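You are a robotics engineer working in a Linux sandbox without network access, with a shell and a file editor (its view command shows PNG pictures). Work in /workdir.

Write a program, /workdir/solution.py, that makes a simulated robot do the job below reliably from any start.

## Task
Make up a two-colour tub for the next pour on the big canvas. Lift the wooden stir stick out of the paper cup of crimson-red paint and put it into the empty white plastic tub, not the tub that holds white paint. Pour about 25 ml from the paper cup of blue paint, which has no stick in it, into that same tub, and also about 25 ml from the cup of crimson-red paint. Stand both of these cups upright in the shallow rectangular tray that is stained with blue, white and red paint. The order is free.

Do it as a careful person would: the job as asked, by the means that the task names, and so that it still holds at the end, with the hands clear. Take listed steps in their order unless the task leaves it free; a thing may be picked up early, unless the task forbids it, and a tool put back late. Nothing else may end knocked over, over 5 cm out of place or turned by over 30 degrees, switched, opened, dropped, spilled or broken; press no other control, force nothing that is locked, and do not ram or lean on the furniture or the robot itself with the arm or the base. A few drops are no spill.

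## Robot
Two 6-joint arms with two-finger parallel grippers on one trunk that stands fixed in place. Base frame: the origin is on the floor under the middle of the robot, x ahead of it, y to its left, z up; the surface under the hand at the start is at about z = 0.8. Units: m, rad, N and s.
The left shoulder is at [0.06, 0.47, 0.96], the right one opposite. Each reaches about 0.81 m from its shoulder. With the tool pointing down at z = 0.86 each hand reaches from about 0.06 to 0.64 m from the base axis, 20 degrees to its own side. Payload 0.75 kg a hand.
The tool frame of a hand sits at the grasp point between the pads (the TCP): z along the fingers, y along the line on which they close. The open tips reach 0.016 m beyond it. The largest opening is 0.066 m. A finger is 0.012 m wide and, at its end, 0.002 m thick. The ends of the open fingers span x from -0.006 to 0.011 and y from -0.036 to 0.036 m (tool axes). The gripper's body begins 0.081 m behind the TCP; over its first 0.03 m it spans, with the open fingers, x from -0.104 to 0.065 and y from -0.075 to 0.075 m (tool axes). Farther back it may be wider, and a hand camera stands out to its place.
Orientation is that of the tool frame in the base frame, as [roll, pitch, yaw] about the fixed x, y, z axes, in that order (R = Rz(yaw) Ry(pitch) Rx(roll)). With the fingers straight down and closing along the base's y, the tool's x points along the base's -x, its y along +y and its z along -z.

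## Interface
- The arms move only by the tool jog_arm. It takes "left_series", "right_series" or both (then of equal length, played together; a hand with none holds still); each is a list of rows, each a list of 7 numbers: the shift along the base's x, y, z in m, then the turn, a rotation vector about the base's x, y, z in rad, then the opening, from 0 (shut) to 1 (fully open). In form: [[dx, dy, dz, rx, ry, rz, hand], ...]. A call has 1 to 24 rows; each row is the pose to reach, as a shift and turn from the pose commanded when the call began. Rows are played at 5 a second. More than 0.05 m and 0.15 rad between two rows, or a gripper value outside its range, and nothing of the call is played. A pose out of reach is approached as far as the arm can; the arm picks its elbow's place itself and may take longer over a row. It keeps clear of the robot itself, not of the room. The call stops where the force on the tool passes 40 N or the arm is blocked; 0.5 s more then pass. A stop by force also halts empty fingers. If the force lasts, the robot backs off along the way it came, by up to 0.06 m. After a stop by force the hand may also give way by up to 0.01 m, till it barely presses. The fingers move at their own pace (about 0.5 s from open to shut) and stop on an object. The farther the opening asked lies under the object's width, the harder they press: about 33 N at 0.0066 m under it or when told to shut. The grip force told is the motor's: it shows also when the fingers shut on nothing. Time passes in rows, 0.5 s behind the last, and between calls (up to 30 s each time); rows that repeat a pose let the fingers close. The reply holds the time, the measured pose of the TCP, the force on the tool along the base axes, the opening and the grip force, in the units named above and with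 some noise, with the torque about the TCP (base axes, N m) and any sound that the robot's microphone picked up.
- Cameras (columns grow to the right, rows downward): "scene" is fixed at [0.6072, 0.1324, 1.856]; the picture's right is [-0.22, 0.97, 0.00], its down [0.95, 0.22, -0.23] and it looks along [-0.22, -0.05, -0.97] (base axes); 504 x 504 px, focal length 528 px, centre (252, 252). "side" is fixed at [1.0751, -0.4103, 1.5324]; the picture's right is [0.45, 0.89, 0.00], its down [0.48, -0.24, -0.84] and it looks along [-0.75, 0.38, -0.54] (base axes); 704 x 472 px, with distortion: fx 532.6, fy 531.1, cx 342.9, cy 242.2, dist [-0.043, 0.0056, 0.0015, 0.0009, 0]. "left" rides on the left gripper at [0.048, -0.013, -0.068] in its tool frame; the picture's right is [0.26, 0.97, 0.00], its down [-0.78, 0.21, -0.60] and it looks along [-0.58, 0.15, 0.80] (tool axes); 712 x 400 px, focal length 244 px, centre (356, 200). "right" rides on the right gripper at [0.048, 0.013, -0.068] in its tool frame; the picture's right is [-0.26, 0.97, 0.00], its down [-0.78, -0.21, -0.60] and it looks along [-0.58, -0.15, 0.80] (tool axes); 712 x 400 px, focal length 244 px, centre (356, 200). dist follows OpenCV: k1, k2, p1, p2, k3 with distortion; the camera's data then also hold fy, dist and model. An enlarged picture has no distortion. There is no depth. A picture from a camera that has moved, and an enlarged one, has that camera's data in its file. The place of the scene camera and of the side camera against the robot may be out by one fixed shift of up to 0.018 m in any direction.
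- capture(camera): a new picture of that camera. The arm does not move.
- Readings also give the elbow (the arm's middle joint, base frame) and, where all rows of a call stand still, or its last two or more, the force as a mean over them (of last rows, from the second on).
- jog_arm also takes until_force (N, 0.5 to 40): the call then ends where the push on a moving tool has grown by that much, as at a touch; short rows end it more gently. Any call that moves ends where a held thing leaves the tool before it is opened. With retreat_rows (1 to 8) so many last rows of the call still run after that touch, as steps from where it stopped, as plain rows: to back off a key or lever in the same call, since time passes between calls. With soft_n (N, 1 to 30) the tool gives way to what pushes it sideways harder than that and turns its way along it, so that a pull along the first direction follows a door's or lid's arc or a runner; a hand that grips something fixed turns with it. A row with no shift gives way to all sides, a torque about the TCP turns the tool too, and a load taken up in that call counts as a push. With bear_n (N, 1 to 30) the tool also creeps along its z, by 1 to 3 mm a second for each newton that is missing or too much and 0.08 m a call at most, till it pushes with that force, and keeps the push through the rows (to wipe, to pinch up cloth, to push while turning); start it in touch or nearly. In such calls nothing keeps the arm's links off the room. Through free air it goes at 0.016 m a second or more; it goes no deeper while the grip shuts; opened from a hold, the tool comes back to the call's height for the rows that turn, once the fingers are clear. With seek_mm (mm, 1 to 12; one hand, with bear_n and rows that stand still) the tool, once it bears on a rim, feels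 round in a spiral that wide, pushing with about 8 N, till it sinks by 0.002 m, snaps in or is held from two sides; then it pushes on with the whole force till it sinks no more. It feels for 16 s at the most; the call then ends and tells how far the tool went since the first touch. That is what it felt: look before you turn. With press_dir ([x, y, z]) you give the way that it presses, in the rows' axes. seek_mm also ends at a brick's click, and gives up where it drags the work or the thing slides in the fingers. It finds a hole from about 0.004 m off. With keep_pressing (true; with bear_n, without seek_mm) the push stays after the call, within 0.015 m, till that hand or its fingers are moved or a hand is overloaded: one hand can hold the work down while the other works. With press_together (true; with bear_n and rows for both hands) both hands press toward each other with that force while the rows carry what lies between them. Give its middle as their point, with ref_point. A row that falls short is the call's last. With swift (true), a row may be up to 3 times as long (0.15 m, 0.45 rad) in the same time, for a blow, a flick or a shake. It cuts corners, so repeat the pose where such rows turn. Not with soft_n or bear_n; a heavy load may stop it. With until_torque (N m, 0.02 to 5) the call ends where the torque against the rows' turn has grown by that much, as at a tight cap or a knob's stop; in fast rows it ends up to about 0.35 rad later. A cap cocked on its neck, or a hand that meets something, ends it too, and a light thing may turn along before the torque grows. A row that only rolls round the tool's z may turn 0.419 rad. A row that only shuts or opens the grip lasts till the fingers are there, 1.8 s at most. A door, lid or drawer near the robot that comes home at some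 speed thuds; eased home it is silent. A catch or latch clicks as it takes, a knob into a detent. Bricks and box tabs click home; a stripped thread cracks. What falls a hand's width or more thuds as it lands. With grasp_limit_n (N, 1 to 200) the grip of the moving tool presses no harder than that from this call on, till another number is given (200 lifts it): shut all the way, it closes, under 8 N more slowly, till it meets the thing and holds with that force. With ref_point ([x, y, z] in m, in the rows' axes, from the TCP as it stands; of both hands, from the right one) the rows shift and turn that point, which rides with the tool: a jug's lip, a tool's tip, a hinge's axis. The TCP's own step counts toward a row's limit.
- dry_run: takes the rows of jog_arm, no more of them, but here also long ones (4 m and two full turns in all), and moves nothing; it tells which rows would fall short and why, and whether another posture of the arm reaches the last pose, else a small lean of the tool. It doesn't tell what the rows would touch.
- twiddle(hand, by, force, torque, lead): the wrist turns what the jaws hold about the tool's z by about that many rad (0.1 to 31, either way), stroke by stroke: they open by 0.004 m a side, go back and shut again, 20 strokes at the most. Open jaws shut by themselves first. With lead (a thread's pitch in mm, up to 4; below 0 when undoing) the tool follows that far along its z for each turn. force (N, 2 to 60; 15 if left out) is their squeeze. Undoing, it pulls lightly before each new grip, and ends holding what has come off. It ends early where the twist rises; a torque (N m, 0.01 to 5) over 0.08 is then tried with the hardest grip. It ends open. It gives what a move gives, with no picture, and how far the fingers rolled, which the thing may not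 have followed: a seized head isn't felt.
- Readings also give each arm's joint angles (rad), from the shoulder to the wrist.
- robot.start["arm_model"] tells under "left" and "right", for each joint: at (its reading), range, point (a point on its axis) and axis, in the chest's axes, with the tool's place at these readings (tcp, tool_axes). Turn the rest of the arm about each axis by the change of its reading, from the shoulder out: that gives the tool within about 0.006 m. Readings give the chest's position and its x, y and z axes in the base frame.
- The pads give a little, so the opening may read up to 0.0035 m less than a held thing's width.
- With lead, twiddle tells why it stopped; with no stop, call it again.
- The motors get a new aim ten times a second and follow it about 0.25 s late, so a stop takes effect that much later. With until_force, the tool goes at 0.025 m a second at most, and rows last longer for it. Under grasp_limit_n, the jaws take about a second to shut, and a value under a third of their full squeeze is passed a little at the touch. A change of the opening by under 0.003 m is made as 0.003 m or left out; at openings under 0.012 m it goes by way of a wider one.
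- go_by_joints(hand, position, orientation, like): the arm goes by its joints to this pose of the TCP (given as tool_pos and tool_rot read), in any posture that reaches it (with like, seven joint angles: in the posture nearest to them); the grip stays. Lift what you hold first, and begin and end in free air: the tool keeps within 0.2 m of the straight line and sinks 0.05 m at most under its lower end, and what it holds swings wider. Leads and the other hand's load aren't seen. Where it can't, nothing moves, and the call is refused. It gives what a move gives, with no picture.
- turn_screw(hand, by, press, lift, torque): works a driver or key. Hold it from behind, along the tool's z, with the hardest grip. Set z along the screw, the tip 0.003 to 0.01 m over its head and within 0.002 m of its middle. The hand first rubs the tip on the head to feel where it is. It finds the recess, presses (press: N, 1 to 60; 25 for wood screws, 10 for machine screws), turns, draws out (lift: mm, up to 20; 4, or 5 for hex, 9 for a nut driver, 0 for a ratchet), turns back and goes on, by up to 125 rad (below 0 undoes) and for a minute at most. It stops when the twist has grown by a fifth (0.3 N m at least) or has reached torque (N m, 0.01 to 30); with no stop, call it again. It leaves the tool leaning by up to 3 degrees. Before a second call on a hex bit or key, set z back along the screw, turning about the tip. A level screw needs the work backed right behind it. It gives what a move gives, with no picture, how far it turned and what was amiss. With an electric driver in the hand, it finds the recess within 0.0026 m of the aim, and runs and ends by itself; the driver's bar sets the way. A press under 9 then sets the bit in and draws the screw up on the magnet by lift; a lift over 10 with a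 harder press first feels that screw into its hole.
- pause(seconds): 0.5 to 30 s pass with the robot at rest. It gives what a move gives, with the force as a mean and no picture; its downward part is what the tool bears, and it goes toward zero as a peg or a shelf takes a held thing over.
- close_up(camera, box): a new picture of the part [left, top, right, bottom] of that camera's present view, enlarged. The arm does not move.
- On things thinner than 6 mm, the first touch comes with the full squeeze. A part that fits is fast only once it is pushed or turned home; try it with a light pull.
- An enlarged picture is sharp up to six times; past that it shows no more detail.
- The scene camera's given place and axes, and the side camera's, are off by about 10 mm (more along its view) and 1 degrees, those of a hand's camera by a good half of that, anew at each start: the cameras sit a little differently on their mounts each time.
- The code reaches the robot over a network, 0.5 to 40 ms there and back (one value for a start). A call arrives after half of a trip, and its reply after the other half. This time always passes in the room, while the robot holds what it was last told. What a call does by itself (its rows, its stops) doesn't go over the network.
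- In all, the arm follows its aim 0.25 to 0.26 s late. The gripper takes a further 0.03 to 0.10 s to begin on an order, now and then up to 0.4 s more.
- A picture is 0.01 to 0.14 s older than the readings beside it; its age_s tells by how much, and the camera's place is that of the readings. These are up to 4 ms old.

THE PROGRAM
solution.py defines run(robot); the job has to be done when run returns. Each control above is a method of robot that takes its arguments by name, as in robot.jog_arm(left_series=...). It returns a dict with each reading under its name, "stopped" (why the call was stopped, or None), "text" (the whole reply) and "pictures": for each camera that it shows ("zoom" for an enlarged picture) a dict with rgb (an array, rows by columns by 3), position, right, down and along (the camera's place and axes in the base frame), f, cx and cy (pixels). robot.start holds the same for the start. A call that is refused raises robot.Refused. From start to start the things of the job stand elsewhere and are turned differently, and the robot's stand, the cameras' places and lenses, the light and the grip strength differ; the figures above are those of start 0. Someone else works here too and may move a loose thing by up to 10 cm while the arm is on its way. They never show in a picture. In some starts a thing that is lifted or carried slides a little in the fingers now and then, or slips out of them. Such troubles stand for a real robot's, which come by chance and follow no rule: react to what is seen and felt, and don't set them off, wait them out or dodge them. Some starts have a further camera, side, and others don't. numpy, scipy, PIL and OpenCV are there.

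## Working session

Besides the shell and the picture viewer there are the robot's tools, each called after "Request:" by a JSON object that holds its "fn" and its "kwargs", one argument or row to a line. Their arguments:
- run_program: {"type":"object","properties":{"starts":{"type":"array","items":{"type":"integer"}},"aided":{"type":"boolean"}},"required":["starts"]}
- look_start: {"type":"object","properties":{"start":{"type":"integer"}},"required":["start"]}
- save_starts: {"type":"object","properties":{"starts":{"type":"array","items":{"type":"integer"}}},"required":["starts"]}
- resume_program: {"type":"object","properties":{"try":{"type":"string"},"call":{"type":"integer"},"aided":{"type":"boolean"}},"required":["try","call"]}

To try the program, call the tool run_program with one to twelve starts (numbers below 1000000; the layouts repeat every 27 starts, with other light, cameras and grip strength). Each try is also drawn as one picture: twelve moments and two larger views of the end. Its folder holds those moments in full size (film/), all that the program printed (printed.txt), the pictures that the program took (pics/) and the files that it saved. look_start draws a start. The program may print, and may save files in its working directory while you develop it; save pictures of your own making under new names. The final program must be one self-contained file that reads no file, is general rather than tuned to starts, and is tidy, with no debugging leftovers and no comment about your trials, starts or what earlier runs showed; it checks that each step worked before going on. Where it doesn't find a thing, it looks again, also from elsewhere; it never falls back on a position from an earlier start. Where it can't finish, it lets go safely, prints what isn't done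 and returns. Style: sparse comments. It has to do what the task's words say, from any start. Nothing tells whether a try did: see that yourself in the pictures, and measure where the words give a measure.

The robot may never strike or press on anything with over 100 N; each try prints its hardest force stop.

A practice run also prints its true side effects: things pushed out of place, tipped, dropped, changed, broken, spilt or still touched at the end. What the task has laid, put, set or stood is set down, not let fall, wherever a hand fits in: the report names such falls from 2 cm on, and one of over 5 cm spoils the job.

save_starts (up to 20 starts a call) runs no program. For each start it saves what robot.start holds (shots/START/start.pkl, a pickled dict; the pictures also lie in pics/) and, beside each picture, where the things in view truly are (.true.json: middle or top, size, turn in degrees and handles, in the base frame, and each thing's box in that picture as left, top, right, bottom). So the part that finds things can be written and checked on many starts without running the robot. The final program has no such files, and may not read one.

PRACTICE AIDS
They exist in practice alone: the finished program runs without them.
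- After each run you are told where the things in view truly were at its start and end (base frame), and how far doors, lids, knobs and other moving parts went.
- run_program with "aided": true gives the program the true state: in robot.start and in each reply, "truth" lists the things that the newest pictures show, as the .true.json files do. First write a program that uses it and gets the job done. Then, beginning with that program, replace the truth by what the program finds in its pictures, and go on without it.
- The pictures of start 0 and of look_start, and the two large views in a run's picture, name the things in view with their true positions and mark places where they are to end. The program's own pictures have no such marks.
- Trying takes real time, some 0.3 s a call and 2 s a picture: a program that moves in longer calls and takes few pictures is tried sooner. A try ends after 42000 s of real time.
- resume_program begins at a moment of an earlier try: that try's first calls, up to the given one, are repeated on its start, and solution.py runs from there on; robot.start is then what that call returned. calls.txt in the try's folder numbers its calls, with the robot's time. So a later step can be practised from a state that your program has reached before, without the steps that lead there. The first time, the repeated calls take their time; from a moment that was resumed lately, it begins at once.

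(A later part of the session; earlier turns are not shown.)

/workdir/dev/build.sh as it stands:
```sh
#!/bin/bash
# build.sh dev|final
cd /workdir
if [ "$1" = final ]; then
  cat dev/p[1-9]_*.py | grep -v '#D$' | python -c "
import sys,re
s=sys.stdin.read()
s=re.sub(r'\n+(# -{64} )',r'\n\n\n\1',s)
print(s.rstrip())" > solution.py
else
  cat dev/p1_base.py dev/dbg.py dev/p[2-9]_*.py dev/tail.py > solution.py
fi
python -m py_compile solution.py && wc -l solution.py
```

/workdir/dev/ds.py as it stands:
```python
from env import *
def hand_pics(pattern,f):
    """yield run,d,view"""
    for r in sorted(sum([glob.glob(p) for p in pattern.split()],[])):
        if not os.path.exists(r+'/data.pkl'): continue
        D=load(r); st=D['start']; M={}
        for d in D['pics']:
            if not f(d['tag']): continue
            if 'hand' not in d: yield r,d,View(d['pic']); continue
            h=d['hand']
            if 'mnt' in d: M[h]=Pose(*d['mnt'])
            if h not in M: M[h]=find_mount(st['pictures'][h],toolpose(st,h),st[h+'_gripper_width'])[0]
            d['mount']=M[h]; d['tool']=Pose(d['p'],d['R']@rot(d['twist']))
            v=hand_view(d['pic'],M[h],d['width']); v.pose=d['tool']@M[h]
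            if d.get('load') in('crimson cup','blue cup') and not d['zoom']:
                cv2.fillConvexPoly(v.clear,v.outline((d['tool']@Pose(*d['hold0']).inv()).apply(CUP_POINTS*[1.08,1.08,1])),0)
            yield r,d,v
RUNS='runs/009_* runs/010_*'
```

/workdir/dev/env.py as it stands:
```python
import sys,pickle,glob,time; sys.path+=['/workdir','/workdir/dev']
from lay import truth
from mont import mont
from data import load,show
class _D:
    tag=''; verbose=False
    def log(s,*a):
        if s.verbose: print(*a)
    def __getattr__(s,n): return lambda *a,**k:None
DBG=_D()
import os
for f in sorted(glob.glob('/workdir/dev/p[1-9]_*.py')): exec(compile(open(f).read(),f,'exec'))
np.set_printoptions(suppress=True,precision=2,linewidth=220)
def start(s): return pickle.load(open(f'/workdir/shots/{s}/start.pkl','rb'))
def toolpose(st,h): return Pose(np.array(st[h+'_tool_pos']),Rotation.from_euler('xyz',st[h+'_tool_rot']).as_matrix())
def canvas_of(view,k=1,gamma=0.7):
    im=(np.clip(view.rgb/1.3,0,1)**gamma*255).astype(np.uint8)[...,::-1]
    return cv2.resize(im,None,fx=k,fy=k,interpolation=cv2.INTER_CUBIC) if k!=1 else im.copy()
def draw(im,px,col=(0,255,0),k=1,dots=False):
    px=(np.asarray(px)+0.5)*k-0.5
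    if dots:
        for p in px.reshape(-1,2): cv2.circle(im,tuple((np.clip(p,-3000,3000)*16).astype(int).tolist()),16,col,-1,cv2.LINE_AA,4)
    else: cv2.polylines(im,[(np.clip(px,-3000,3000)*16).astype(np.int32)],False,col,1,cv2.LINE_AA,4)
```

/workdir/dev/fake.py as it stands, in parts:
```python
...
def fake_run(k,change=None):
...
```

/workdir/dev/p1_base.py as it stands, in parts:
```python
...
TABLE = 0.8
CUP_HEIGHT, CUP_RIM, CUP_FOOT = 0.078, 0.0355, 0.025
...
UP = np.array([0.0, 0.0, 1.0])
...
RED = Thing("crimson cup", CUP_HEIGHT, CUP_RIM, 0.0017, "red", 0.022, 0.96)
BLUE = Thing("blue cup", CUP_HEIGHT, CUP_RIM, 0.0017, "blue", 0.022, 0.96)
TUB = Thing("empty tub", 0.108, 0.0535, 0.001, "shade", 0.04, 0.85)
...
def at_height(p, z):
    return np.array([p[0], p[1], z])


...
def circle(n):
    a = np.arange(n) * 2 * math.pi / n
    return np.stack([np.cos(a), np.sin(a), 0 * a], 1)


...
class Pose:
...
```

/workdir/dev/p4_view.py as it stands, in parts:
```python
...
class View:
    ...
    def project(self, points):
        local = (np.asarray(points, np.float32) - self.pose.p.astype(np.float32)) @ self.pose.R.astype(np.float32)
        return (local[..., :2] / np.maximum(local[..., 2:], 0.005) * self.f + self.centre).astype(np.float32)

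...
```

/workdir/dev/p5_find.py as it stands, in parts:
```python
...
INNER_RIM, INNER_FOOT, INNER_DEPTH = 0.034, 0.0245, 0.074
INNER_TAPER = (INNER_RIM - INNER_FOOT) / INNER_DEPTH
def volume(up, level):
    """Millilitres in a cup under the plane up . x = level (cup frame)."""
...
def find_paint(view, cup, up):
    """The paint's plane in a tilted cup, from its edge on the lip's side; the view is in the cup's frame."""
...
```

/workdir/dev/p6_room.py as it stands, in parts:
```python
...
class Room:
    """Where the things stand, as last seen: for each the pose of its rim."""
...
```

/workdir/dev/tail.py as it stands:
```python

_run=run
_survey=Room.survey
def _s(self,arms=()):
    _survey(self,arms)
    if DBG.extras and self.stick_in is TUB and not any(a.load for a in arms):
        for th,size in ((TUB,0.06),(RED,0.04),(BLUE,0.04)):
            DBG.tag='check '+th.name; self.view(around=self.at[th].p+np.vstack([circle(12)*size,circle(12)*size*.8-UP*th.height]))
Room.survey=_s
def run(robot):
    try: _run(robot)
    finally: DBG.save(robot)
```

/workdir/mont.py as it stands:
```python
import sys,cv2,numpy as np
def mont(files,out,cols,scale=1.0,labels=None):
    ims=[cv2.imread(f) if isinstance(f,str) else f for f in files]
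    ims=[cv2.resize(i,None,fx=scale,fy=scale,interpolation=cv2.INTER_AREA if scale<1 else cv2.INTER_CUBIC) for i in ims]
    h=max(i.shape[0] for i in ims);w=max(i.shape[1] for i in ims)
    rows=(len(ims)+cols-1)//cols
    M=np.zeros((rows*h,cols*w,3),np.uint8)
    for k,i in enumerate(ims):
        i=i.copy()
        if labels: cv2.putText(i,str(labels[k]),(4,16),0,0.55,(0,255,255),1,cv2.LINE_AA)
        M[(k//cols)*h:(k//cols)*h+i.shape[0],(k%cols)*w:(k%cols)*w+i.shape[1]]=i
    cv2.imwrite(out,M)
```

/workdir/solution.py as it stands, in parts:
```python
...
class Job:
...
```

```bash
cd /workdir && cat > dev/a.py <<'EOF'
from fake import *
import fake, traceback
# force the first look of every spot to fail
_spot=Job.spot
def spot(self,arm,thing,R):
    seek=Room.seek; n=[0]
    def s(room,view,th,near,span):
        if span==0.03 and n[0]<1:
            n[0]+=1; return None
        return seek(room,view,th,near,span)
    Room.seek=s
    try: return _spot(self,arm,thing,R)
    except Trouble as e:
        print('   ',thing.name,[f.name for f in traceback.extract_tb(e.__traceback__)],e); raise
    finally: Room.seek=seek
Job.spot=spot
for k in eval(sys.argv[1]): fake_run(k)
EOF
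time python dev/a.py "range(0,27,2)" 2>&1 | cut -c1-200
```

```text
0 t281 cpu2 (0.008, 'blue cup/near') stick grasp 0.67 [1. 0. 0.]|look empty tub 0.96|look empty tub 0.97|serve B 0.70|pour 1.00|look empty tub 0.95|look empty tub 0.96|look tray 0.80|look tray 0.86|st
2 t328 cpu2 (0.008, 'blue cup/near') stick grasp 0.67 [1. 0. 0.]|look empty tub 0.96|look empty tub 0.97|serve B -1.00|relay right 0.63 61.05 [ 0.35 -0.12  0.88]|stand [ 0.35 -0.12  0.88] 0.97|serve B
4 t312 cpu3 (0.008, 'blue cup/near') stick grasp 0.68 [1. 0. 0.]|look empty tub 0.96|look empty tub 0.97|serve B -1.00|relay right 0.66 61.05 [ 0.47 -0.04  0.88]|stand [ 0.47 -0.04  0.88] 1.00|serve B
6 t329 cpu2 (0.008, 'blue cup/near') stick grasp 0.67 [1. 0. 0.]|look empty tub 0.96|look empty tub 0.97|serve B -1.00|relay right 0.57 61.05 [0.53 0.   0.88]|stand [0.53 0.   0.88] 0.74|serve B 0.64|
8 t288 cpu1 (0.008, 'blue cup/near') stick grasp 0.67 [1. 0. 0.]|look empty tub 0.96|look empty tub 0.97|serve B 0.70|pour 1.00|look empty tub 0.95|look empty tub 0.96|look tray 0.81|look tray 0.87|st
10 t285 cpu1 (0.008, 'blue cup/near') stick grasp 0.67 [1. 0. 0.]|look empty tub 0.96|look empty tub 0.97|serve B 0.55|pour 1.00|look empty tub 0.97|look empty tub 0.96|look tray 0.88|look tray 0.87|s
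12 t283 cpu1 (0.01, 'blue cup/near') stick grasp 0.67 [1. 0. 0.]|look empty tub 0.96|look empty tub 0.97|serve B 0.52|pour 1.00|look empty tub 0.95|look empty tub 0.96|look tray 0.89|look tray 0.91|st
14 t279 cpu1 (0.01, 'blue cup/near') stick grasp 0.85 [1. 0. 0.]|look empty tub 0.96|look empty tub 0.97|serve B 0.64|pour 1.00|look empty tub 0.95|look empty tub 0.96|look tray 0.94|look tray 0.93|st
16 t271 cpu1 (0.008, 'blue cup/near') stick grasp 0.85 [1. 0. 0.]|look empty tub 0.96|look empty tub 0.97|serve B 0.70|pour 1.00|look empty tub 0.97|look empty tub 0.96|look tray 0.87|look tray 0.86|s
18 t320 cpu2 (0.008, 'blue cup/near') stick grasp 0.67 [1. 0. 0.]|look empty tub 0.96|look empty tub 0.97|serve B -1.00|relay right 0.66 61.05 [ 0.48 -0.03  0.88]|stand [ 0.48 -0.03  0.88] 1.00|serve 
20 t304 cpu3 (0.008, 'blue cup/near') stick grasp 0.85 [1. 0. 0.]|look empty tub 0.96|look empty tub 0.97|serve B -1.00|relay right 0.67 61.05 [0.51 0.   0.88]|stand [0.51 0.   0.88] 0.89|serve B 0.70
22 t291 cpu1 (0.008, 'blue cup/near') stick grasp 0.85 [1. 0. 0.]|look empty tub 0.96|look empty tub 0.97|serve B 0.70|pour 0.99|look empty tub 0.97|look empty tub 0.96|look tray 0.88|look tray 0.90|s
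24 t361 cpu3 (0.006, 'crimson cup/near') stick grasp 0.56 [1. 0. 0.]|look empty tub 0.96|look empty tub 0.97|serve B -0.25|relay right 0.53 61.05 [ 0.35 -0.13  0.88]|stand [ 0.35 -0.13  0.88] 0.97|ser
26 t335 cpu2 (0.007, 'blue cup/near') stick grasp 0.67 [1. 0. 0.]|look empty tub 0.96|look empty tub 0.97|serve B -1.00|relay right 0.39 44.49 [0.52 0.06 0.88]|stand [0.52 0.06 0.88] 0.56|serve B 0.70
real	0m28.308s
user	0m28.216s
sys	0m0.374s
```

```bash
cd /workdir && dev/build.sh dev
```

```text
1621 solution.py
```

Request:
{"fn": "run_program", "kwargs": {
  "starts": [0,5,26,3],
  "aided": true
}}

```text
start 0: the program ran to its end; ended at 398 s after 124 calls; force stops 0; side effects: none; picture: runs/012_start0/film.png
truly, at the start (base frame, m): magenta stir stick middle [0.675, 0.238, 0.867], turned 148.0 degrees; used mixing tub middle [0.38, 0.211, 0.854], turned -11.0 degrees; blue paint cup middle [0.462, -0.049, 0.839], turned -48.0 degrees; drip tray middle [0.52, 0.15, 0.811], turned 90.0 degrees; magenta paint cup middle [0.693, 0.227, 0.839], turned 90.0 degrees; white stir stick middle [0.427, -0.441, 0.861], turned 109.0 degrees; white paint tub middle [0.43, -0.45, 0.854], turned 90.0 degrees; airbrush trigger middle [0.512, 0.315, 0.811], slid to -0.0 (shut 0.0, open 0.003); airbrush middle [0.522, 0.342, 0.808], turned 179.0 degrees
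truly, at the end (base frame, m): magenta stir stick middle [0.675, 0.238, 0.867], turned 148.0 degrees; used mixing tub middle [0.38, 0.211, 0.854], turned -11.0 degrees; blue paint cup middle [0.462, -0.049, 0.839], turned -48.0 degrees; drip tray middle [0.52, 0.15, 0.811], turned 90.0 degrees; magenta paint cup middle [0.693, 0.227, 0.839], turned 90.0 degrees; white stir stick middle [0.427, -0.441, 0.861], turned 109.0 degrees; white paint tub middle [0.43, -0.45, 0.854], turned 90.0 degrees; white paint bottle cap middle [0.368, -0.87, 0.951], turned 130.0 degrees; white paint bottle middle [0.368, -0.87, 0.878], turned 130.0 degrees
truly, parts that move: airbrush trigger slides from 0 (shut) to 3 (open) mm: -0 at the start, -0 to -0 on the way, -0 at the end
the hand camera does not show what the scene camera shows
the hand camera does not show what the scene camera shows
the hand camera does not show what the scene camera shows
the hand camera does not show what the scene camera shows
the hand camera does not show what the scene camera shows
the hand camera does not show what the scene camera shows
the hand camera does not show what the scene camera shows
the hand camera does not show what the scene camera shows
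Not done: putting the stick into the tub; pouring from the blue cup; pouring from the crimson cup; standing the blue cup in the tray; standing the crimson cup in the tray

start 5: the program ran to its end; ended at 377 s after 116 calls; force stops 0; side effects: none; picture: runs/012_start5/film.png
truly, at the start (base frame, m): magenta stir stick middle [0.675, 0.188, 0.867], turned 148.0 degrees; used mixing tub middle [0.349, 0.062, 0.854], turned 168.0 degrees; blue paint cup middle [0.536, -0.097, 0.839], turned -114.0 degrees; drip tray middle [0.52, 0.1, 0.811], turned 90.0 degrees; magenta paint cup middle [0.693, 0.177, 0.839], turned 90.0 degrees; blue stir stick middle [0.39, -0.2, 0.801], turned 90.0 degrees; airbrush trigger middle [0.512, 0.265, 0.811], slid to -0.0 (shut 0.0, open 0.003); airbrush middle [0.522, 0.292, 0.808], turned 179.0 degrees
truly, at the end (base frame, m): magenta stir stick middle [0.675, 0.188, 0.867], turned 148.0 degrees; used mixing tub middle [0.349, 0.062, 0.854], turned 168.0 degrees; blue paint cup middle [0.536, -0.097, 0.839], turned -114.0 degrees; drip tray middle [0.52, 0.1, 0.811], turned 90.0 degrees; magenta paint cup middle [0.693, 0.177, 0.839], turned 90.0 degrees; white paint tub middle [0.43, -0.5, 0.854], turned 90.0 degrees; white paint bottle cap middle [0.368, -0.92, 0.951], turned 130.0 degrees
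truly, parts that move: airbrush trigger slides from 0 (shut) to 3 (open) mm: -0 at the start, -0 to -0 on the way, -0 at the end
the hand camera does not show what the scene camera shows
the hand camera does not show what the scene camera shows
the hand camera does not show what the scene camera shows
the hand camera does not show what the scene camera shows
the hand camera does not show what the scene camera shows
the hand camera does not show what the scene camera shows
the hand camera does not show what the scene camera shows
the hand camera does not show what the scene camera shows
Not done: putting the stick into the tub; pouring from the blue cup; pouring from the crimson cup; standing the blue cup in the tray; standing the crimson cup in the tray

start 26: the program ran to its end; ended at 491 s after 234 calls; force stops 0; side effects: none; picture: runs/012_start26/film.png
truly, at the start (base frame, m): magenta stir stick middle [0.675, 0.238, 0.867], turned 148.0 degrees; used mixing tub middle [0.357, 0.042, 0.854], turned -86.0 degrees; blue paint cup middle [0.539, -0.113, 0.839], turned -7.0 degrees; drip tray middle [0.516, 0.109, 0.811], turned 82.0 degrees; magenta paint cup middle [0.693, 0.227, 0.839], turned 90.0 degrees; blue stir stick middle [0.39, -0.15, 0.801], turned 90.0 degrees
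truly, at the end (base frame, m): magenta stir stick middle [0.351, 0.049, 0.861], turned 134.0 degrees; used mixing tub middle [0.357, 0.042, 0.854], turned -86.0 degrees; blue paint cup middle [0.516, 0.059, 0.843], turned -6.0 degrees; drip tray middle [0.516, 0.109, 0.811], turned 82.0 degrees; magenta paint cup middle [0.51, 0.158, 0.843], turned 50.0 degrees; white paint tub middle [0.43, -0.45, 0.854], turned 90.0 degrees; white paint bottle cap middle [0.368, -0.87, 0.951], turned 130.0 degrees
truly, parts that move: airbrush trigger slides from 0 (shut) to 3 (open) mm: -0 at the start, -0 to -0 on the way, -0 at the end
blue cup: 26.1 ml poured
crimson cup: 22.9 ml poured
there is no room to set the crimson cup down
there is no room to set the crimson cup down
Done.

start 3: the program ran to its end; ended at 465 s after 179 calls; force stops 0; side effects: none; picture: runs/012_start3/film.png
truly, at the start (base frame, m): magenta stir stick middle [0.675, 0.238, 0.867], turned 148.0 degrees; used mixing tub middle [0.341, 0.05, 0.854], turned -179.0 degrees; blue paint cup middle [0.516, -0.021, 0.839], turned 10.0 degrees; drip tray middle [0.52, 0.15, 0.811], turned 90.0 degrees; magenta paint cup middle [0.693, 0.227, 0.839], turned 90.0 degrees; blue stir stick middle [0.39, -0.15, 0.801], turned 90.0 degrees; airbrush trigger middle [0.512, 0.315, 0.811], slid to -0.0 (shut 0.0, open 0.003); airbrush middle [0.522, 0.342, 0.808], turned 179.0 degrees; upturned paper cup middle [0.654, 0.122, 0.839], turned -50.0 degrees
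truly, at the end (base frame, m): magenta stir stick middle [0.332, 0.058, 0.862], turned 103.0 degrees; used mixing tub middle [0.341, 0.05, 0.854], turned -179.0 degrees; blue paint cup middle [0.534, 0.097, 0.843], turned 49.0 degrees; drip tray middle [0.52, 0.15, 0.811], turned 90.0 degrees; magenta paint cup middle [0.517, 0.192, 0.843], turned 75.0 degrees; white stir stick middle [0.427, -0.441, 0.861], turned 109.0 degrees; white paint tub middle [0.43, -0.45, 0.854], turned 90.0 degrees; white paint bottle cap middle [0.368, -0.87, 0.951], turned 130.0 degrees; white paint bottle middle [0.368, -0.87, 0.878], turned 130.0 degrees
truly, parts that move: airbrush trigger slides from 0 (shut) to 3 (open) mm: -0 at the start, -0 to -0 on the way, -0 at the end
blue cup: 26.5 ml poured
crimson cup: 19.3 ml poured
crimson cup: 18.1 ml poured
crimson cup: 20.0 ml poured
Not done: pouring from the crimson cup
```

```bash
cd /workdir && ls runs | tail -5 && ls runs/012_start0 && head -30 runs/012_start0/log.txt | cut -c1-200; echo; cut -c1-210 runs/012_start26/log.txt
```

```text
011_start5
012_start0
012_start26
012_start3
012_start5
calls.txt
data.pkl
film
film.png
log.txt
pics
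printed.txt
solution.py
   4.6 mount left [ 0.045 -0.014 -0.066] 0.955
   9.4 mount right [ 0.054  0.017 -0.07 ] 0.966
   9.4 find crimson cup [0.695 0.236 0.791] 0.87
   9.4 find blue cup [ 0.452 -0.058  0.816] 0.91
   9.4 find empty tub [0.368 0.214 0.847] 0.89
   9.4 find tray [0.519 0.153 0.806] 0.78
   9.4 survey crimson cup [-0.005  0.   ] blue cup [-0.001  0.002] empty tub [ 0.002 -0.002] tray [-0.     0.003]
  54.4 find blue cup [ 0.43  -0.062  0.826] 0.65
  54.4 find tray [0.519 0.164 0.805] 0.85
  54.4 TROUBLE the hand camera does not show what the scene camera shows
  59.6 find crimson cup [0.695 0.235 0.797] 0.87
  59.6 find blue cup [ 0.452 -0.058  0.817] 0.92
  59.6 find empty tub [0.368 0.214 0.85 ] 0.88
  59.6 find tray [0.519 0.153 0.806] 0.78
  59.6 survey crimson cup [-0.005  0.   ] blue cup [-0.001  0.002] empty tub [ 0.002 -0.002] tray [0.    0.003]
 102.3 find blue cup [ 0.43  -0.058  0.83 ] 0.74
 102.3 find tray [0.518 0.165 0.805] 0.84
 102.3 TROUBLE the hand camera does not show what the scene camera shows
 107.3 find crimson cup [0.695 0.235 0.797] 0.87
 107.3 find blue cup [ 0.451 -0.058  0.813] 0.92
 107.3 find empty tub [0.368 0.214 0.849] 0.87
 107.3 find tray [0.519 0.153 0.807] 0.77
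 107.3 survey crimson cup [-0.005  0.   ] blue cup [-0.001  0.003] empty tub [ 0.002 -0.002] tray [-0.     0.003]
 150.4 find blue cup [ 0.431 -0.057  0.831] 0.75
 150.4 find tray [0.518 0.164 0.805] 0.85
 150.4 TROUBLE the hand camera does not show what the scene camera shows
 155.6 find crimson cup [0.695 0.234 0.805] 0.87
 155.6 find blue cup [ 0.452 -0.058  0.815] 0.91
 155.6 find empty tub [0.368 0.214 0.849] 0.87
 155.6 find tray [0.519 0.153 0.807] 0.78

   6.8 mount left [ 0.043 -0.01  -0.06 ] 0.933
  12.2 mount right [ 0.052  0.012 -0.07 ] 0.97
  12.2 find crimson cup [0.695 0.212 0.89 ] 0.87
  12.2 find blue cup [ 0.553 -0.156  0.838] 0.91
  12.2 find empty tub [0.363 0.01  0.864] 0.91
  12.2 find tray [0.514 0.1   0.838] 0.75
  12.2 survey crimson cup [ 0.007 -0.018] blue cup [ 0.004 -0.02 ] empty tub [ 0.002 -0.013] tray [ 0.002 -0.015]
  21.8 find empty tub [0.359 0.057 0.892] 0.76
  21.8 find tray [0.526 0.123 0.808] 0.83
  30.6 find tray [0.513 0.138 0.805] 0.8
  30.6 calibrated [-3.185  2.603 -3.718] [-0.012  0.018] [[-0.0, -1.0, -4.0], [-0.0, 1.0, -18.0], [0.0, 0.0, -1.0]]
  35.0 find crimson cup [0.684 0.23  0.89 ] 0.87
  35.0 find blue cup [ 0.542 -0.138  0.839] 0.91
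  35.0 find empty tub [0.351 0.031 0.872] 0.91
  35.0 find tray [0.502 0.118 0.839] 0.75
  35.0 survey crimson cup [-0.004 -0.   ] blue cup [-0.008 -0.002] empty tub [-0.009  0.004] tray [-0.01   0.003]
  35.0 find crimson cup [0.672 0.237 0.914] 0.92
  35.0 leaning crimson cup [0.633 0.265 0.927] 145.0 1.0
  35.0 stick grasp 0.907 [1. 0. 0.]
  42.7 find crimson cup [0.68  0.223 0.858] 0.92
  42.7 leaning crimson cup [0.633 0.261 0.912] 138.0 0.93
  46.8 find crimson cup [0.688 0.218 0.86 ] 0.87
  46.8 leaning crimson cup [0.641 0.256 0.915] 145.0 0.88
  49.2 find crimson cup [0.688 0.217 0.858] 0.89
  49.2 leaning crimson cup [0.64  0.256 0.913] 142.0 0.89
  57.9 in hand 1.0
  67.5 look empty tub 0.96
  74.1 find empty tub [0.353 0.05  0.91 ] 0.86
  75.5 in hand 1.0
  75.5 find empty tub [0.354 0.05  0.908] 0.84
  91.3 find empty tub [0.355 0.047 0.906] 0.81
  91.3 leaning empty tub [0.318 0.089 0.917] 130.0 1.0
  96.8 find crimson cup [0.695 0.223 0.874] 0.95
  96.8 find blue cup [ 0.54  -0.136  0.842] 0.91
  96.8 find empty tub [0.351 0.03  0.871] 0.89
  96.8 find tray [0.511 0.112 0.818] 0.75
  96.8 survey crimson cup [-0.004  0.   ] blue cup [-0.008 -0.002] empty tub [-0.009  0.004] tray [-0.005  0.004]
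  96.8 serve blue cup -1.002
  96.8 relay right 0.414 44.49 [0.515 0.067 0.881]
 105.3 find blue cup [ 0.532 -0.114  0.869] 0.92
 110.4 find blue cup [ 0.528 -0.108  0.873] 0.89
 111.7 find blue cup [ 0.529 -0.108  0.873] 0.93
 116.8 hold shut w 0.005 sure 0.973 dp [ 1.  -1.4 -0.1] dr [-1.9  3.  -0. ] ([0.536, -0.116, 0.84], 2)
 119.5 stand [0.515 0.067 0.881] 0.598
 123.2 hold stand w 0.005 sure 0.976 dp [-0.5 -0.2  1.1] dr [ 0.2 -1.9 -0. ] ([0.516, 0.063, 0.878], 6)
 127.8 placed [0.514 0.066 0.879] ([0.52, 0.063, 0.846], 5)
 140.1 find crimson cup [0.697 0.222 0.866] 0.95
 140.1 find blue cup [0.527 0.043 0.821] 0.81
 140.1 find empty tub [0.352 0.028 0.863] 0.88
 140.1 find tray [0.512 0.113 0.819] 0.64
 140.1 survey crimson cup [-0.004  0.001] blue cup [-0.006  0.   ] empty tub [-0.009  0.005] tray [-0.005  0.005]
 140.1 serve blue cup 0.7
 148.6 find blue cup [0.508 0.07  0.878] 0.88
 153.4 find blue cup [0.511 0.063 0.874] 0.89
 155.8 find blue cup [0.512 0.063 0.876] 0.93
 161.8 hold shut w 0.006 sure 0.838 dp [ 2.1  2.9 -2.6] dr [ 2.7 -0.6  0. ] ([0.516, 0.069, 0.845], 5)
 164.6 pour 0.971
 164.6 look empty tub 0.95
 168.0 find empty tub [0.351 0.048 0.911] 0.85
 176.4 hold pour blue cup w 0.006 sure 0.944 dp [-1.  -0.2  1. ] dr [ 0.1 -2.1 -0. ] ([0.305, 0.038, 0.981], 21)
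 176.4 paint [ 21.772  21.194 -84.153  55.756] 61.707 0.329
 182.8 hold pour blue cup w 0.006 sure 0.942 dp [-0.1 -0.1 -0.2] dr [ 0.1 -0.7 -0. ] ([0.3, 0.037, 0.986], 48)
 182.8 paint [ 48.307  48.29  -88.412  55.551] 62.42 0.472
 182.8 floor [-0.001 -0.003] 0.94
 186.8 drain [ 65.501  65.484 -90.329] ([0.303, 0.038, 0.981], 65)
 230.0 hold pour blue cup w 0.005 sure 0.925 dp [-0.2 -0.1 -0.2] dr [0.1 0.4 0. ] ([0.304, 0.037, 0.978], 55)
 230.0 paint [ 55.25   55.185 -90.471  63.991] 35.327 0.378
 237.1 look tray 0.873
 244.4 find tray [0.506 0.105 0.822] 0.85
 244.4 stand [0.511 0.059 0.881] 0.919
 249.9 hold stand w 0.005 sure 0.882 dp [-0.  -0.1  0.1] dr [-0.1 -0.  -0. ] ([0.512, 0.067, 0.884], 2)
 253.7 placed [0.51  0.058 0.881] ([0.514, 0.06, 0.847], 3)
 264.7 find crimson cup [0.698 0.222 0.865] 0.95
 264.7 find blue cup [0.524 0.035 0.82 ] 0.8
 264.7 find empty tub [0.351 0.032 0.874] 0.9
 264.7 find tray [0.51  0.113 0.823] 0.68
 264.7 survey crimson cup [-0.004  0.001] blue cup [-0.006 -0.001] empty tub [-0.009  0.004] tray [-0.006  0.004]
 264.7 serve crimson cup 0.479
 273.0 find crimson cup [0.692 0.219 0.877] 0.98
 278.6 find crimson cup [0.695 0.217 0.876] 0.95
 283.7 hold shut w 0.005 sure 0.971 dp [1.5 1.6 0.7] dr [ 1.9 -1.4 -0. ] ([0.697, 0.223, 0.841], 4)
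 286.6 pour 0.998
 286.6 look empty tub 0.95
 292.8 find empty tub [0.349 0.049 0.91 ] 0.89
 301.4 hold pour crimson cup w 0.005 sure 0.979 dp [-0.9 -0.3  0.8] dr [-0.1 -1.  -0. ] ([0.305, 0.04, 0.979], 20)
 301.4 paint [ 21.772  21.408 -89.771  45.153] 97.248 0.546
 307.2 hold pour crimson cup w 0.005 sure 0.977 dp [ 0.2  0.2 -1.3] dr [ 0.  -0.7 -0. ] ([0.3, 0.039, 0.986], 35)
 307.2 paint [ 37.704  37.668 -95.249  47.403] 90.351 0.518
 307.2 floor [ 0.007 -0.003] 1.0
 311.5 drain [ 56.819  56.955 -90.257] ([0.299, 0.038, 0.982], 54)
 352.6 hold pour crimson cup w 0.005 sure 0.973 dp [-0.5 -0.  -0.4] dr [ 0.1 -0.8 -0. ] ([0.303, 0.037, 0.979], 43)
 352.6 paint [ 46.694  46.066 -93.041  54.407] 66.441 0.449
 358.7 look tray 0.764
 366.0 find tray [0.505 0.133 0.818] 0.67
 366.0 stand [0.51  0.088 0.881] -0.285
 366.0 TROUBLE there is no room to set the crimson cup down
 388.6 find crimson cup [0.694 0.223 0.874] 0.94
 388.6 find blue cup [0.523 0.036 0.823] 0.8
 388.6 find empty tub [0.351 0.031 0.872] 0.89
 388.6 find tray [0.502 0.119 0.839] 0.69
 388.6 survey crimson cup [-0.004  0.   ] blue cup [-0.006 -0.001] empty tub [-0.009  0.004] tray [-0.01   0.004]
 388.6 serve crimson cup 0.474
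 398.1 find crimson cup [0.692 0.219 0.878] 0.98
 407.8 find crimson cup [0.694 0.217 0.875] 0.95
 413.9 hold shut w 0.005 sure 0.963 dp [-0.4  1.7  1.7] dr [ 3.2 -3.2  0. ] ([0.698, 0.219, 0.841], 6)
 416.7 look tray 0.764
 421.0 find tray [0.504 0.133 0.818] 0.71
 421.0 stand [0.508 0.089 0.881] -0.304
 421.0 TROUBLE there is no room to set the crimson cup down
 441.1 find crimson cup [0.722 0.206 0.813] 0.96
 441.1 find blue cup [0.524 0.035 0.82 ] 0.8
 441.1 find empty tub [0.351 0.031 0.873] 0.9
 441.1 find tray [0.502 0.119 0.839] 0.69
 441.1 survey crimson cup [-0.007  0.001] blue cup [-0.006 -0.001] empty tub [-0.009  0.004] tray [-0.01   0.004]
 441.1 serve crimson cup 0.431
 450.4 find crimson cup [0.695 0.215 0.877] 0.98
 455.1 find crimson cup [0.698 0.213 0.875] 0.95
 460.4 hold shut w 0.005 sure 0.954 dp [0.6 2.1 0.7] dr [ 1.4 -0.7  0. ] ([0.7, 0.218, 0.84], 3)
 463.0 look tray 0.735
 467.7 find tray [0.505 0.106 0.817] 0.73
 467.7 stand [0.501 0.151 0.881] 0.981
 472.0 hold stand w 0.005 sure 0.985 dp [-0.4 -0.3  0.1] dr [-0.   0.7 -0. ] ([0.502, 0.159, 0.882], 3)
 475.7 placed [0.501 0.153 0.882] ([0.508, 0.158, 0.847], 3)
 486.0 find crimson cup [0.503 0.16  0.889] 0.97
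 486.0 find blue cup [0.523 0.035 0.82 ] 0.79
 486.0 find empty tub [0.351 0.031 0.871] 0.89
 486.0 find tray [0.502 0.119 0.839] 0.71
 486.0 survey crimson cup [-0.005 -0.001] blue cup [-0.006 -0.001] empty tub [-0.009  0.004] tray [-0.01   0.004]
```

```bash
cd /workdir && cut -c1-210 runs/012_start3/log.txt | grep -v ' find ' ; cat dev/data.py
```

```text
   4.6 mount left [ 0.05  -0.008 -0.068] 0.957
   9.6 mount right [ 0.053  0.016 -0.069] 0.968
   9.6 survey crimson cup [0.021 0.01 ] blue cup [0.028 0.009] empty tub [0.027 0.006] tray [0.028 0.01 ]
  57.8 calibrated [-2.337  1.339 -4.224] [-0.032 -0.012] [[-3.0, 8.0, 1.0], [2.0, -19.0, -8.0], [0.0, -1.0, -1.0]]
  63.1 survey crimson cup [-0.009 -0.002] blue cup [-0.004 -0.003] empty tub [-0.005 -0.006] tray [-0.004 -0.002]
  63.1 leaning crimson cup [0.63  0.257 0.928] 148.0 1.0
  63.1 stick grasp 0.917 [1. 0. 0.]
  70.7 leaning crimson cup [0.634 0.262 0.915] 143.0 0.91
  73.4 leaning crimson cup [0.642 0.262 0.916] 139.0 0.95
  76.7 leaning crimson cup [0.64  0.261 0.919] 142.0 0.92
  87.1 in hand 1.0
  96.5 look empty tub 0.96
 104.8 in hand 1.0
 116.7 leaning empty tub [0.322 0.114 0.901] 99.0 0.95
 121.9 survey crimson cup [-0.01  -0.003] blue cup [-0.004 -0.003] empty tub [-0.005 -0.006] tray [-0.004 -0.002]
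 121.9 serve blue cup 0.395
 145.3 hold shut w 0.006 sure 0.893 dp [ 0.9  1.6 -1.8] dr [ 6.8 -1.2  0. ] ([0.519, -0.023, 0.845], 11)
 148.1 pour 0.885
 148.1 look empty tub 0.97
 160.0 hold pour blue cup w 0.006 sure 0.933 dp [ 0.2  0.7 -0.1] dr [ 0.2 -2.1 -0. ] ([0.29, 0.042, 0.985], 20)
 160.0 paint [ 21.772  21.502 -81.616  54.151] 67.349 0.341
 166.3 hold pour blue cup w 0.006 sure 0.899 dp [-0.6 -0.7 -0.6] dr [-0.   6.9 -0. ] ([0.286, 0.042, 0.985], 45)
 166.3 paint [ 46.702  47.037 -92.786  56.081] 60.579 0.39
 166.3 floor [-0.003 -0.002] 0.91
 170.6 drain [ 66.145  65.999 -89.729] ([0.29, 0.041, 0.98], 64)
 213.5 hold pour blue cup w 0.006 sure 0.94 dp [ 0.6  0.8 -0.9] dr [ 0.  -7.9  0. ] ([0.294, 0.038, 0.983], 53)
 213.5 paint [ 55.882  56.127 -84.522  64.763] 33.128 0.314
 221.0 look tray 0.919
 227.6 stand [0.53  0.101 0.881] 0.998
 232.4 hold stand w 0.006 sure 0.887 dp [-0.5 -0.7  1.3] dr [ 0.1  4.  -0. ] ([0.53, 0.103, 0.878], 2)
 237.4 placed [0.529 0.099 0.881] ([0.533, 0.099, 0.846], 6)
 248.3 survey crimson cup [-0.01  -0.002] blue cup [-0.006 -0.005] empty tub [-0.005 -0.006] tray [-0.004 -0.004]
 248.3 serve crimson cup 0.602
 265.9 hold shut w 0.006 sure 0.964 dp [ 2.3  2.1 -0.8] dr [2.4 0.4 0. ] ([0.692, 0.226, 0.841], 3)
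 268.6 pour 0.998
 268.6 look empty tub 0.98
 283.7 hold pour crimson cup w 0.006 sure 0.982 dp [ 0.   0.4 -0.7] dr [-0.  -0.5  0. ] ([0.293, 0.042, 0.992], 20)
 283.7 paint [ 21.772  21.139 -83.333  50.563] 79.996 0.588
 289.8 hold pour crimson cup w 0.006 sure 0.979 dp [-0.3 -0.7 -1.1] dr [-0.  7. -0.] ([0.286, 0.042, 0.988], 41)
 289.8 paint [ 43.115  43.285 -93.193  52.312] 73.887 0.52
 289.8 floor [0.004 0.004] 1.0
 294.4 drain [ 61.726  61.784 -90.232] ([0.289, 0.042, 0.981], 60)
 336.1 hold pour crimson cup w 0.006 sure 0.95 dp [ 0.3  0.9 -0.6] dr [ 0.1 -7.8  0. ] ([0.294, 0.038, 0.986], 49)
 336.1 paint [ 51.542  51.378 -81.756  58.149] 53.538 0.502
 336.1 floor [-0.003 -0.008] 0.88
 339.4 drain [ 62.041  61.866 -89.484] ([0.286, 0.042, 0.981], 59)
 381.2 hold pour crimson cup w 0.006 sure 0.94 dp [-0.5 -0.4  0.5] dr [0.  1.1 0. ] ([0.293, 0.04, 0.983], 49)
 381.2 paint [ 51.852  51.36  -86.938  58.073] 53.792 0.527
 381.2 floor [-0.005 -0.006] 0.97
 385.2 drain [ 62.359  62.894 -90.36 ] ([0.285, 0.044, 0.978], 60)
 427.1 hold pour crimson cup w 0.006 sure 0.954 dp [ 0.   0.2 -0.2] dr [ 0.  -1.8  0. ] ([0.292, 0.041, 0.982], 49)
 427.1 paint [ 52.164  51.276 -86.054  58.947] 50.896 0.557
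 433.5 look tray 0.774
 440.7 stand [0.508 0.189 0.881] 0.983
 445.3 hold stand w 0.006 sure 0.938 dp [-0.2 -0.3  0.9] dr [-0.1 -0.2 -0. ] ([0.509, 0.193, 0.886], 3)
 450.2 placed [0.509 0.189 0.883] ([0.514, 0.192, 0.848], 4)
 460.2 survey crimson cup [-0.007 -0.005] blue cup [-0.006 -0.004] empty tub [-0.005 -0.006] tray [-0.003 -0.004]
import pickle,cv2,numpy as np,glob,sys
sys.path.append('/workdir')
from mont import mont
def load(path):
    D=pickle.load(open(path+'/data.pkl','rb'))
    for d in D['pics']: d['pic']['rgb']=cv2.imdecode(np.frombuffer(d['pic']['rgb'],np.uint8),1)
    return D
def show(D,f,out,cols,scale,gamma=1.0):
    S=[d for d in D['pics'] if f(d['tag'])]
    mont([(255*(d['pic']['rgb'][...,::-1]/255.)**gamma).astype(np.uint8) for d in S],out,cols,scale,[d['tag'] for d in S])
```

```bash
cd /workdir && cat > dev/a.py <<'EOF'
from ds import *
ims=[]
for run,t1 in (('runs/012_start0',55),('runs/012_start26',31),('runs/012_start3',40)):
  for r,d,v in hand_pics(run,lambda t:True):
    if 'hand' in d and d['t']<t1:
        im=canvas_of(v)
        for n,th in(('magenta paint cup',RED),('blue paint cup',BLUE),('used mixing tub',TUB)):
            c=at_height(d['truth'][n]['centre'],TABLE+th.height); draw(im,v.project(c+circle(40)*th.radius))
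        ims.append(im); print(r,d['t'],d['p'],d['q'])
mont(ims,'m1.png',3,0.7)
EOF
python dev/a.py
```

```text
runs/012_start0 18.0 [0.45 0.32 1.06] [0.17 0.03 1.59 0.41 1.33 1.98]
runs/012_start0 21.1 [0.19 0.27 1.15] [ 0.81 -0.64  1.91  0.21  1.45  2.69]
runs/012_start0 36.2 [0.35 0.05 1.06] [ 1.07  0.27  1.28 -0.28  1.26 -2.45]
runs/012_start0 54.4 [0.52 0.36 1.1 ] [0.15 0.1  1.38 0.22 1.25 2.6 ]
runs/012_start26 21.8 [0.46 0.12 1.07] [0.56 0.44 1.   0.41 1.46 2.15]
runs/012_start26 25.6 [0.2  0.15 1.14] [ 1.01 -0.26  1.65  0.26  1.36  2.57]
runs/012_start26 27.1 [0.29 0.18 1.14] [ 0.8  -0.21  1.59  0.22  1.34  2.64]
runs/012_start26 30.6 [0.57 0.29 1.11] [0.22 0.47 0.81 0.33 1.53 2.38]
runs/012_start3 19.3 [0.47 0.16 1.06] [0.51 0.38 1.12 0.39 1.42 2.11]
runs/012_start3 23.1 [0.2  0.17 1.15] [ 0.99 -0.33  1.68  0.24  1.38  2.61]
runs/012_start3 39.1 [0.36 0.11 1.06] [ 0.94  0.09  1.53 -0.13  1.1  -2.81]
```

View /workdir/m1.png

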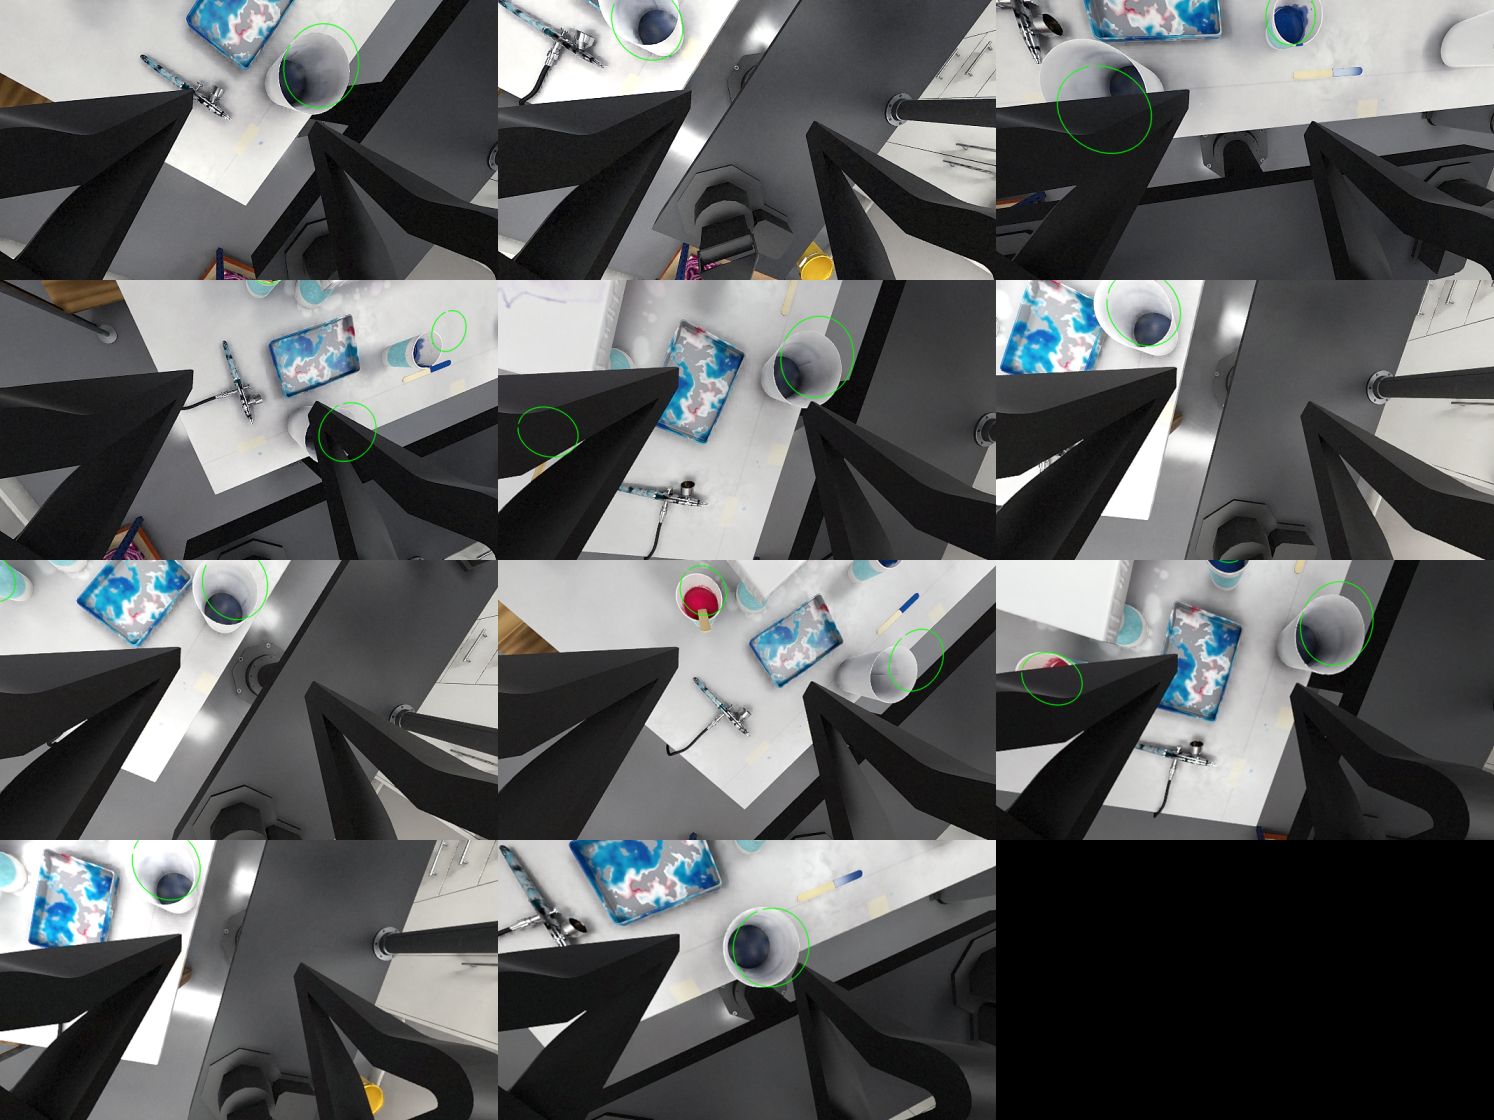

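```bash
cd /workdir && cat > dev/a.py <<'EOF'
from ds import *
ims=[]
for r,d,v in hand_pics('runs/012_start3',lambda t:t.startswith('pour')):
    if d['zoom']:
        cup=RED if 'crimson' in d['tag'] else BLUE
        hold=Pose(*d['hold']); v.pose=hold@d['mount']
        im=canvas_of(v,1,0.8)
        draw(im,v.project(circle(60)*CUP_RIM),dots=True)
        draw(im,v.project(circle(60)*INNER_FOOT-UP*INNER_DEPTH),(0,255,255),dots=True)
        up=hold.R@d['tool'].R.T@UP
        u,l,s=find_paint(v,cup,up)
        ring=circle(90); side=ring@u; z=(l-INNER_RIM*side)/np.maximum(u[2]+INNER_TAPER*side,.05)
        P=ring*(INNER_RIM+INNER_TAPER*z)[:,None]+z[:,None]*UP
        draw(im,v.project(P[z>-INNER_DEPTH]),(255,255,0),dots=True)
        ims.append(cv2.resize(im,(500,int(500*im.shape[0]/im.shape[1])))); print(d['t'],im.shape,volume(u,l),d['q'])
mont(ims,'m1.png',3,1)
EOF
python dev/a.py
```

```text
160.0 (400, 712, 3) 67.34887081964524 [0.9  0.19 1.57 0.55 1.14 2.45]
166.3 (400, 712, 3) 60.57899146392769 [0.76 0.39 1.39 0.86 1.49 2.44]
213.5 (400, 712, 3) 33.128421470630634 [0.7  0.4  1.48 1.04 1.45 2.38]
283.7 (400, 712, 3) 79.9961431342896 [0.92 0.16 1.59 0.5  1.07 2.45]
289.8 (400, 712, 3) 73.88717968568916 [0.79 0.3  1.48 0.8  1.34 2.41]
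336.1 (400, 712, 3) 53.53825946152825 [0.73 0.3  1.57 0.99 1.3  2.34]
381.2 (400, 712, 3) 53.7915630249561 [0.74 0.39 1.41 0.9  1.45 2.4 ]
427.1 (400, 712, 3) 50.89606253929911 [0.74 0.37 1.45 0.91 1.42 2.4 ]
```

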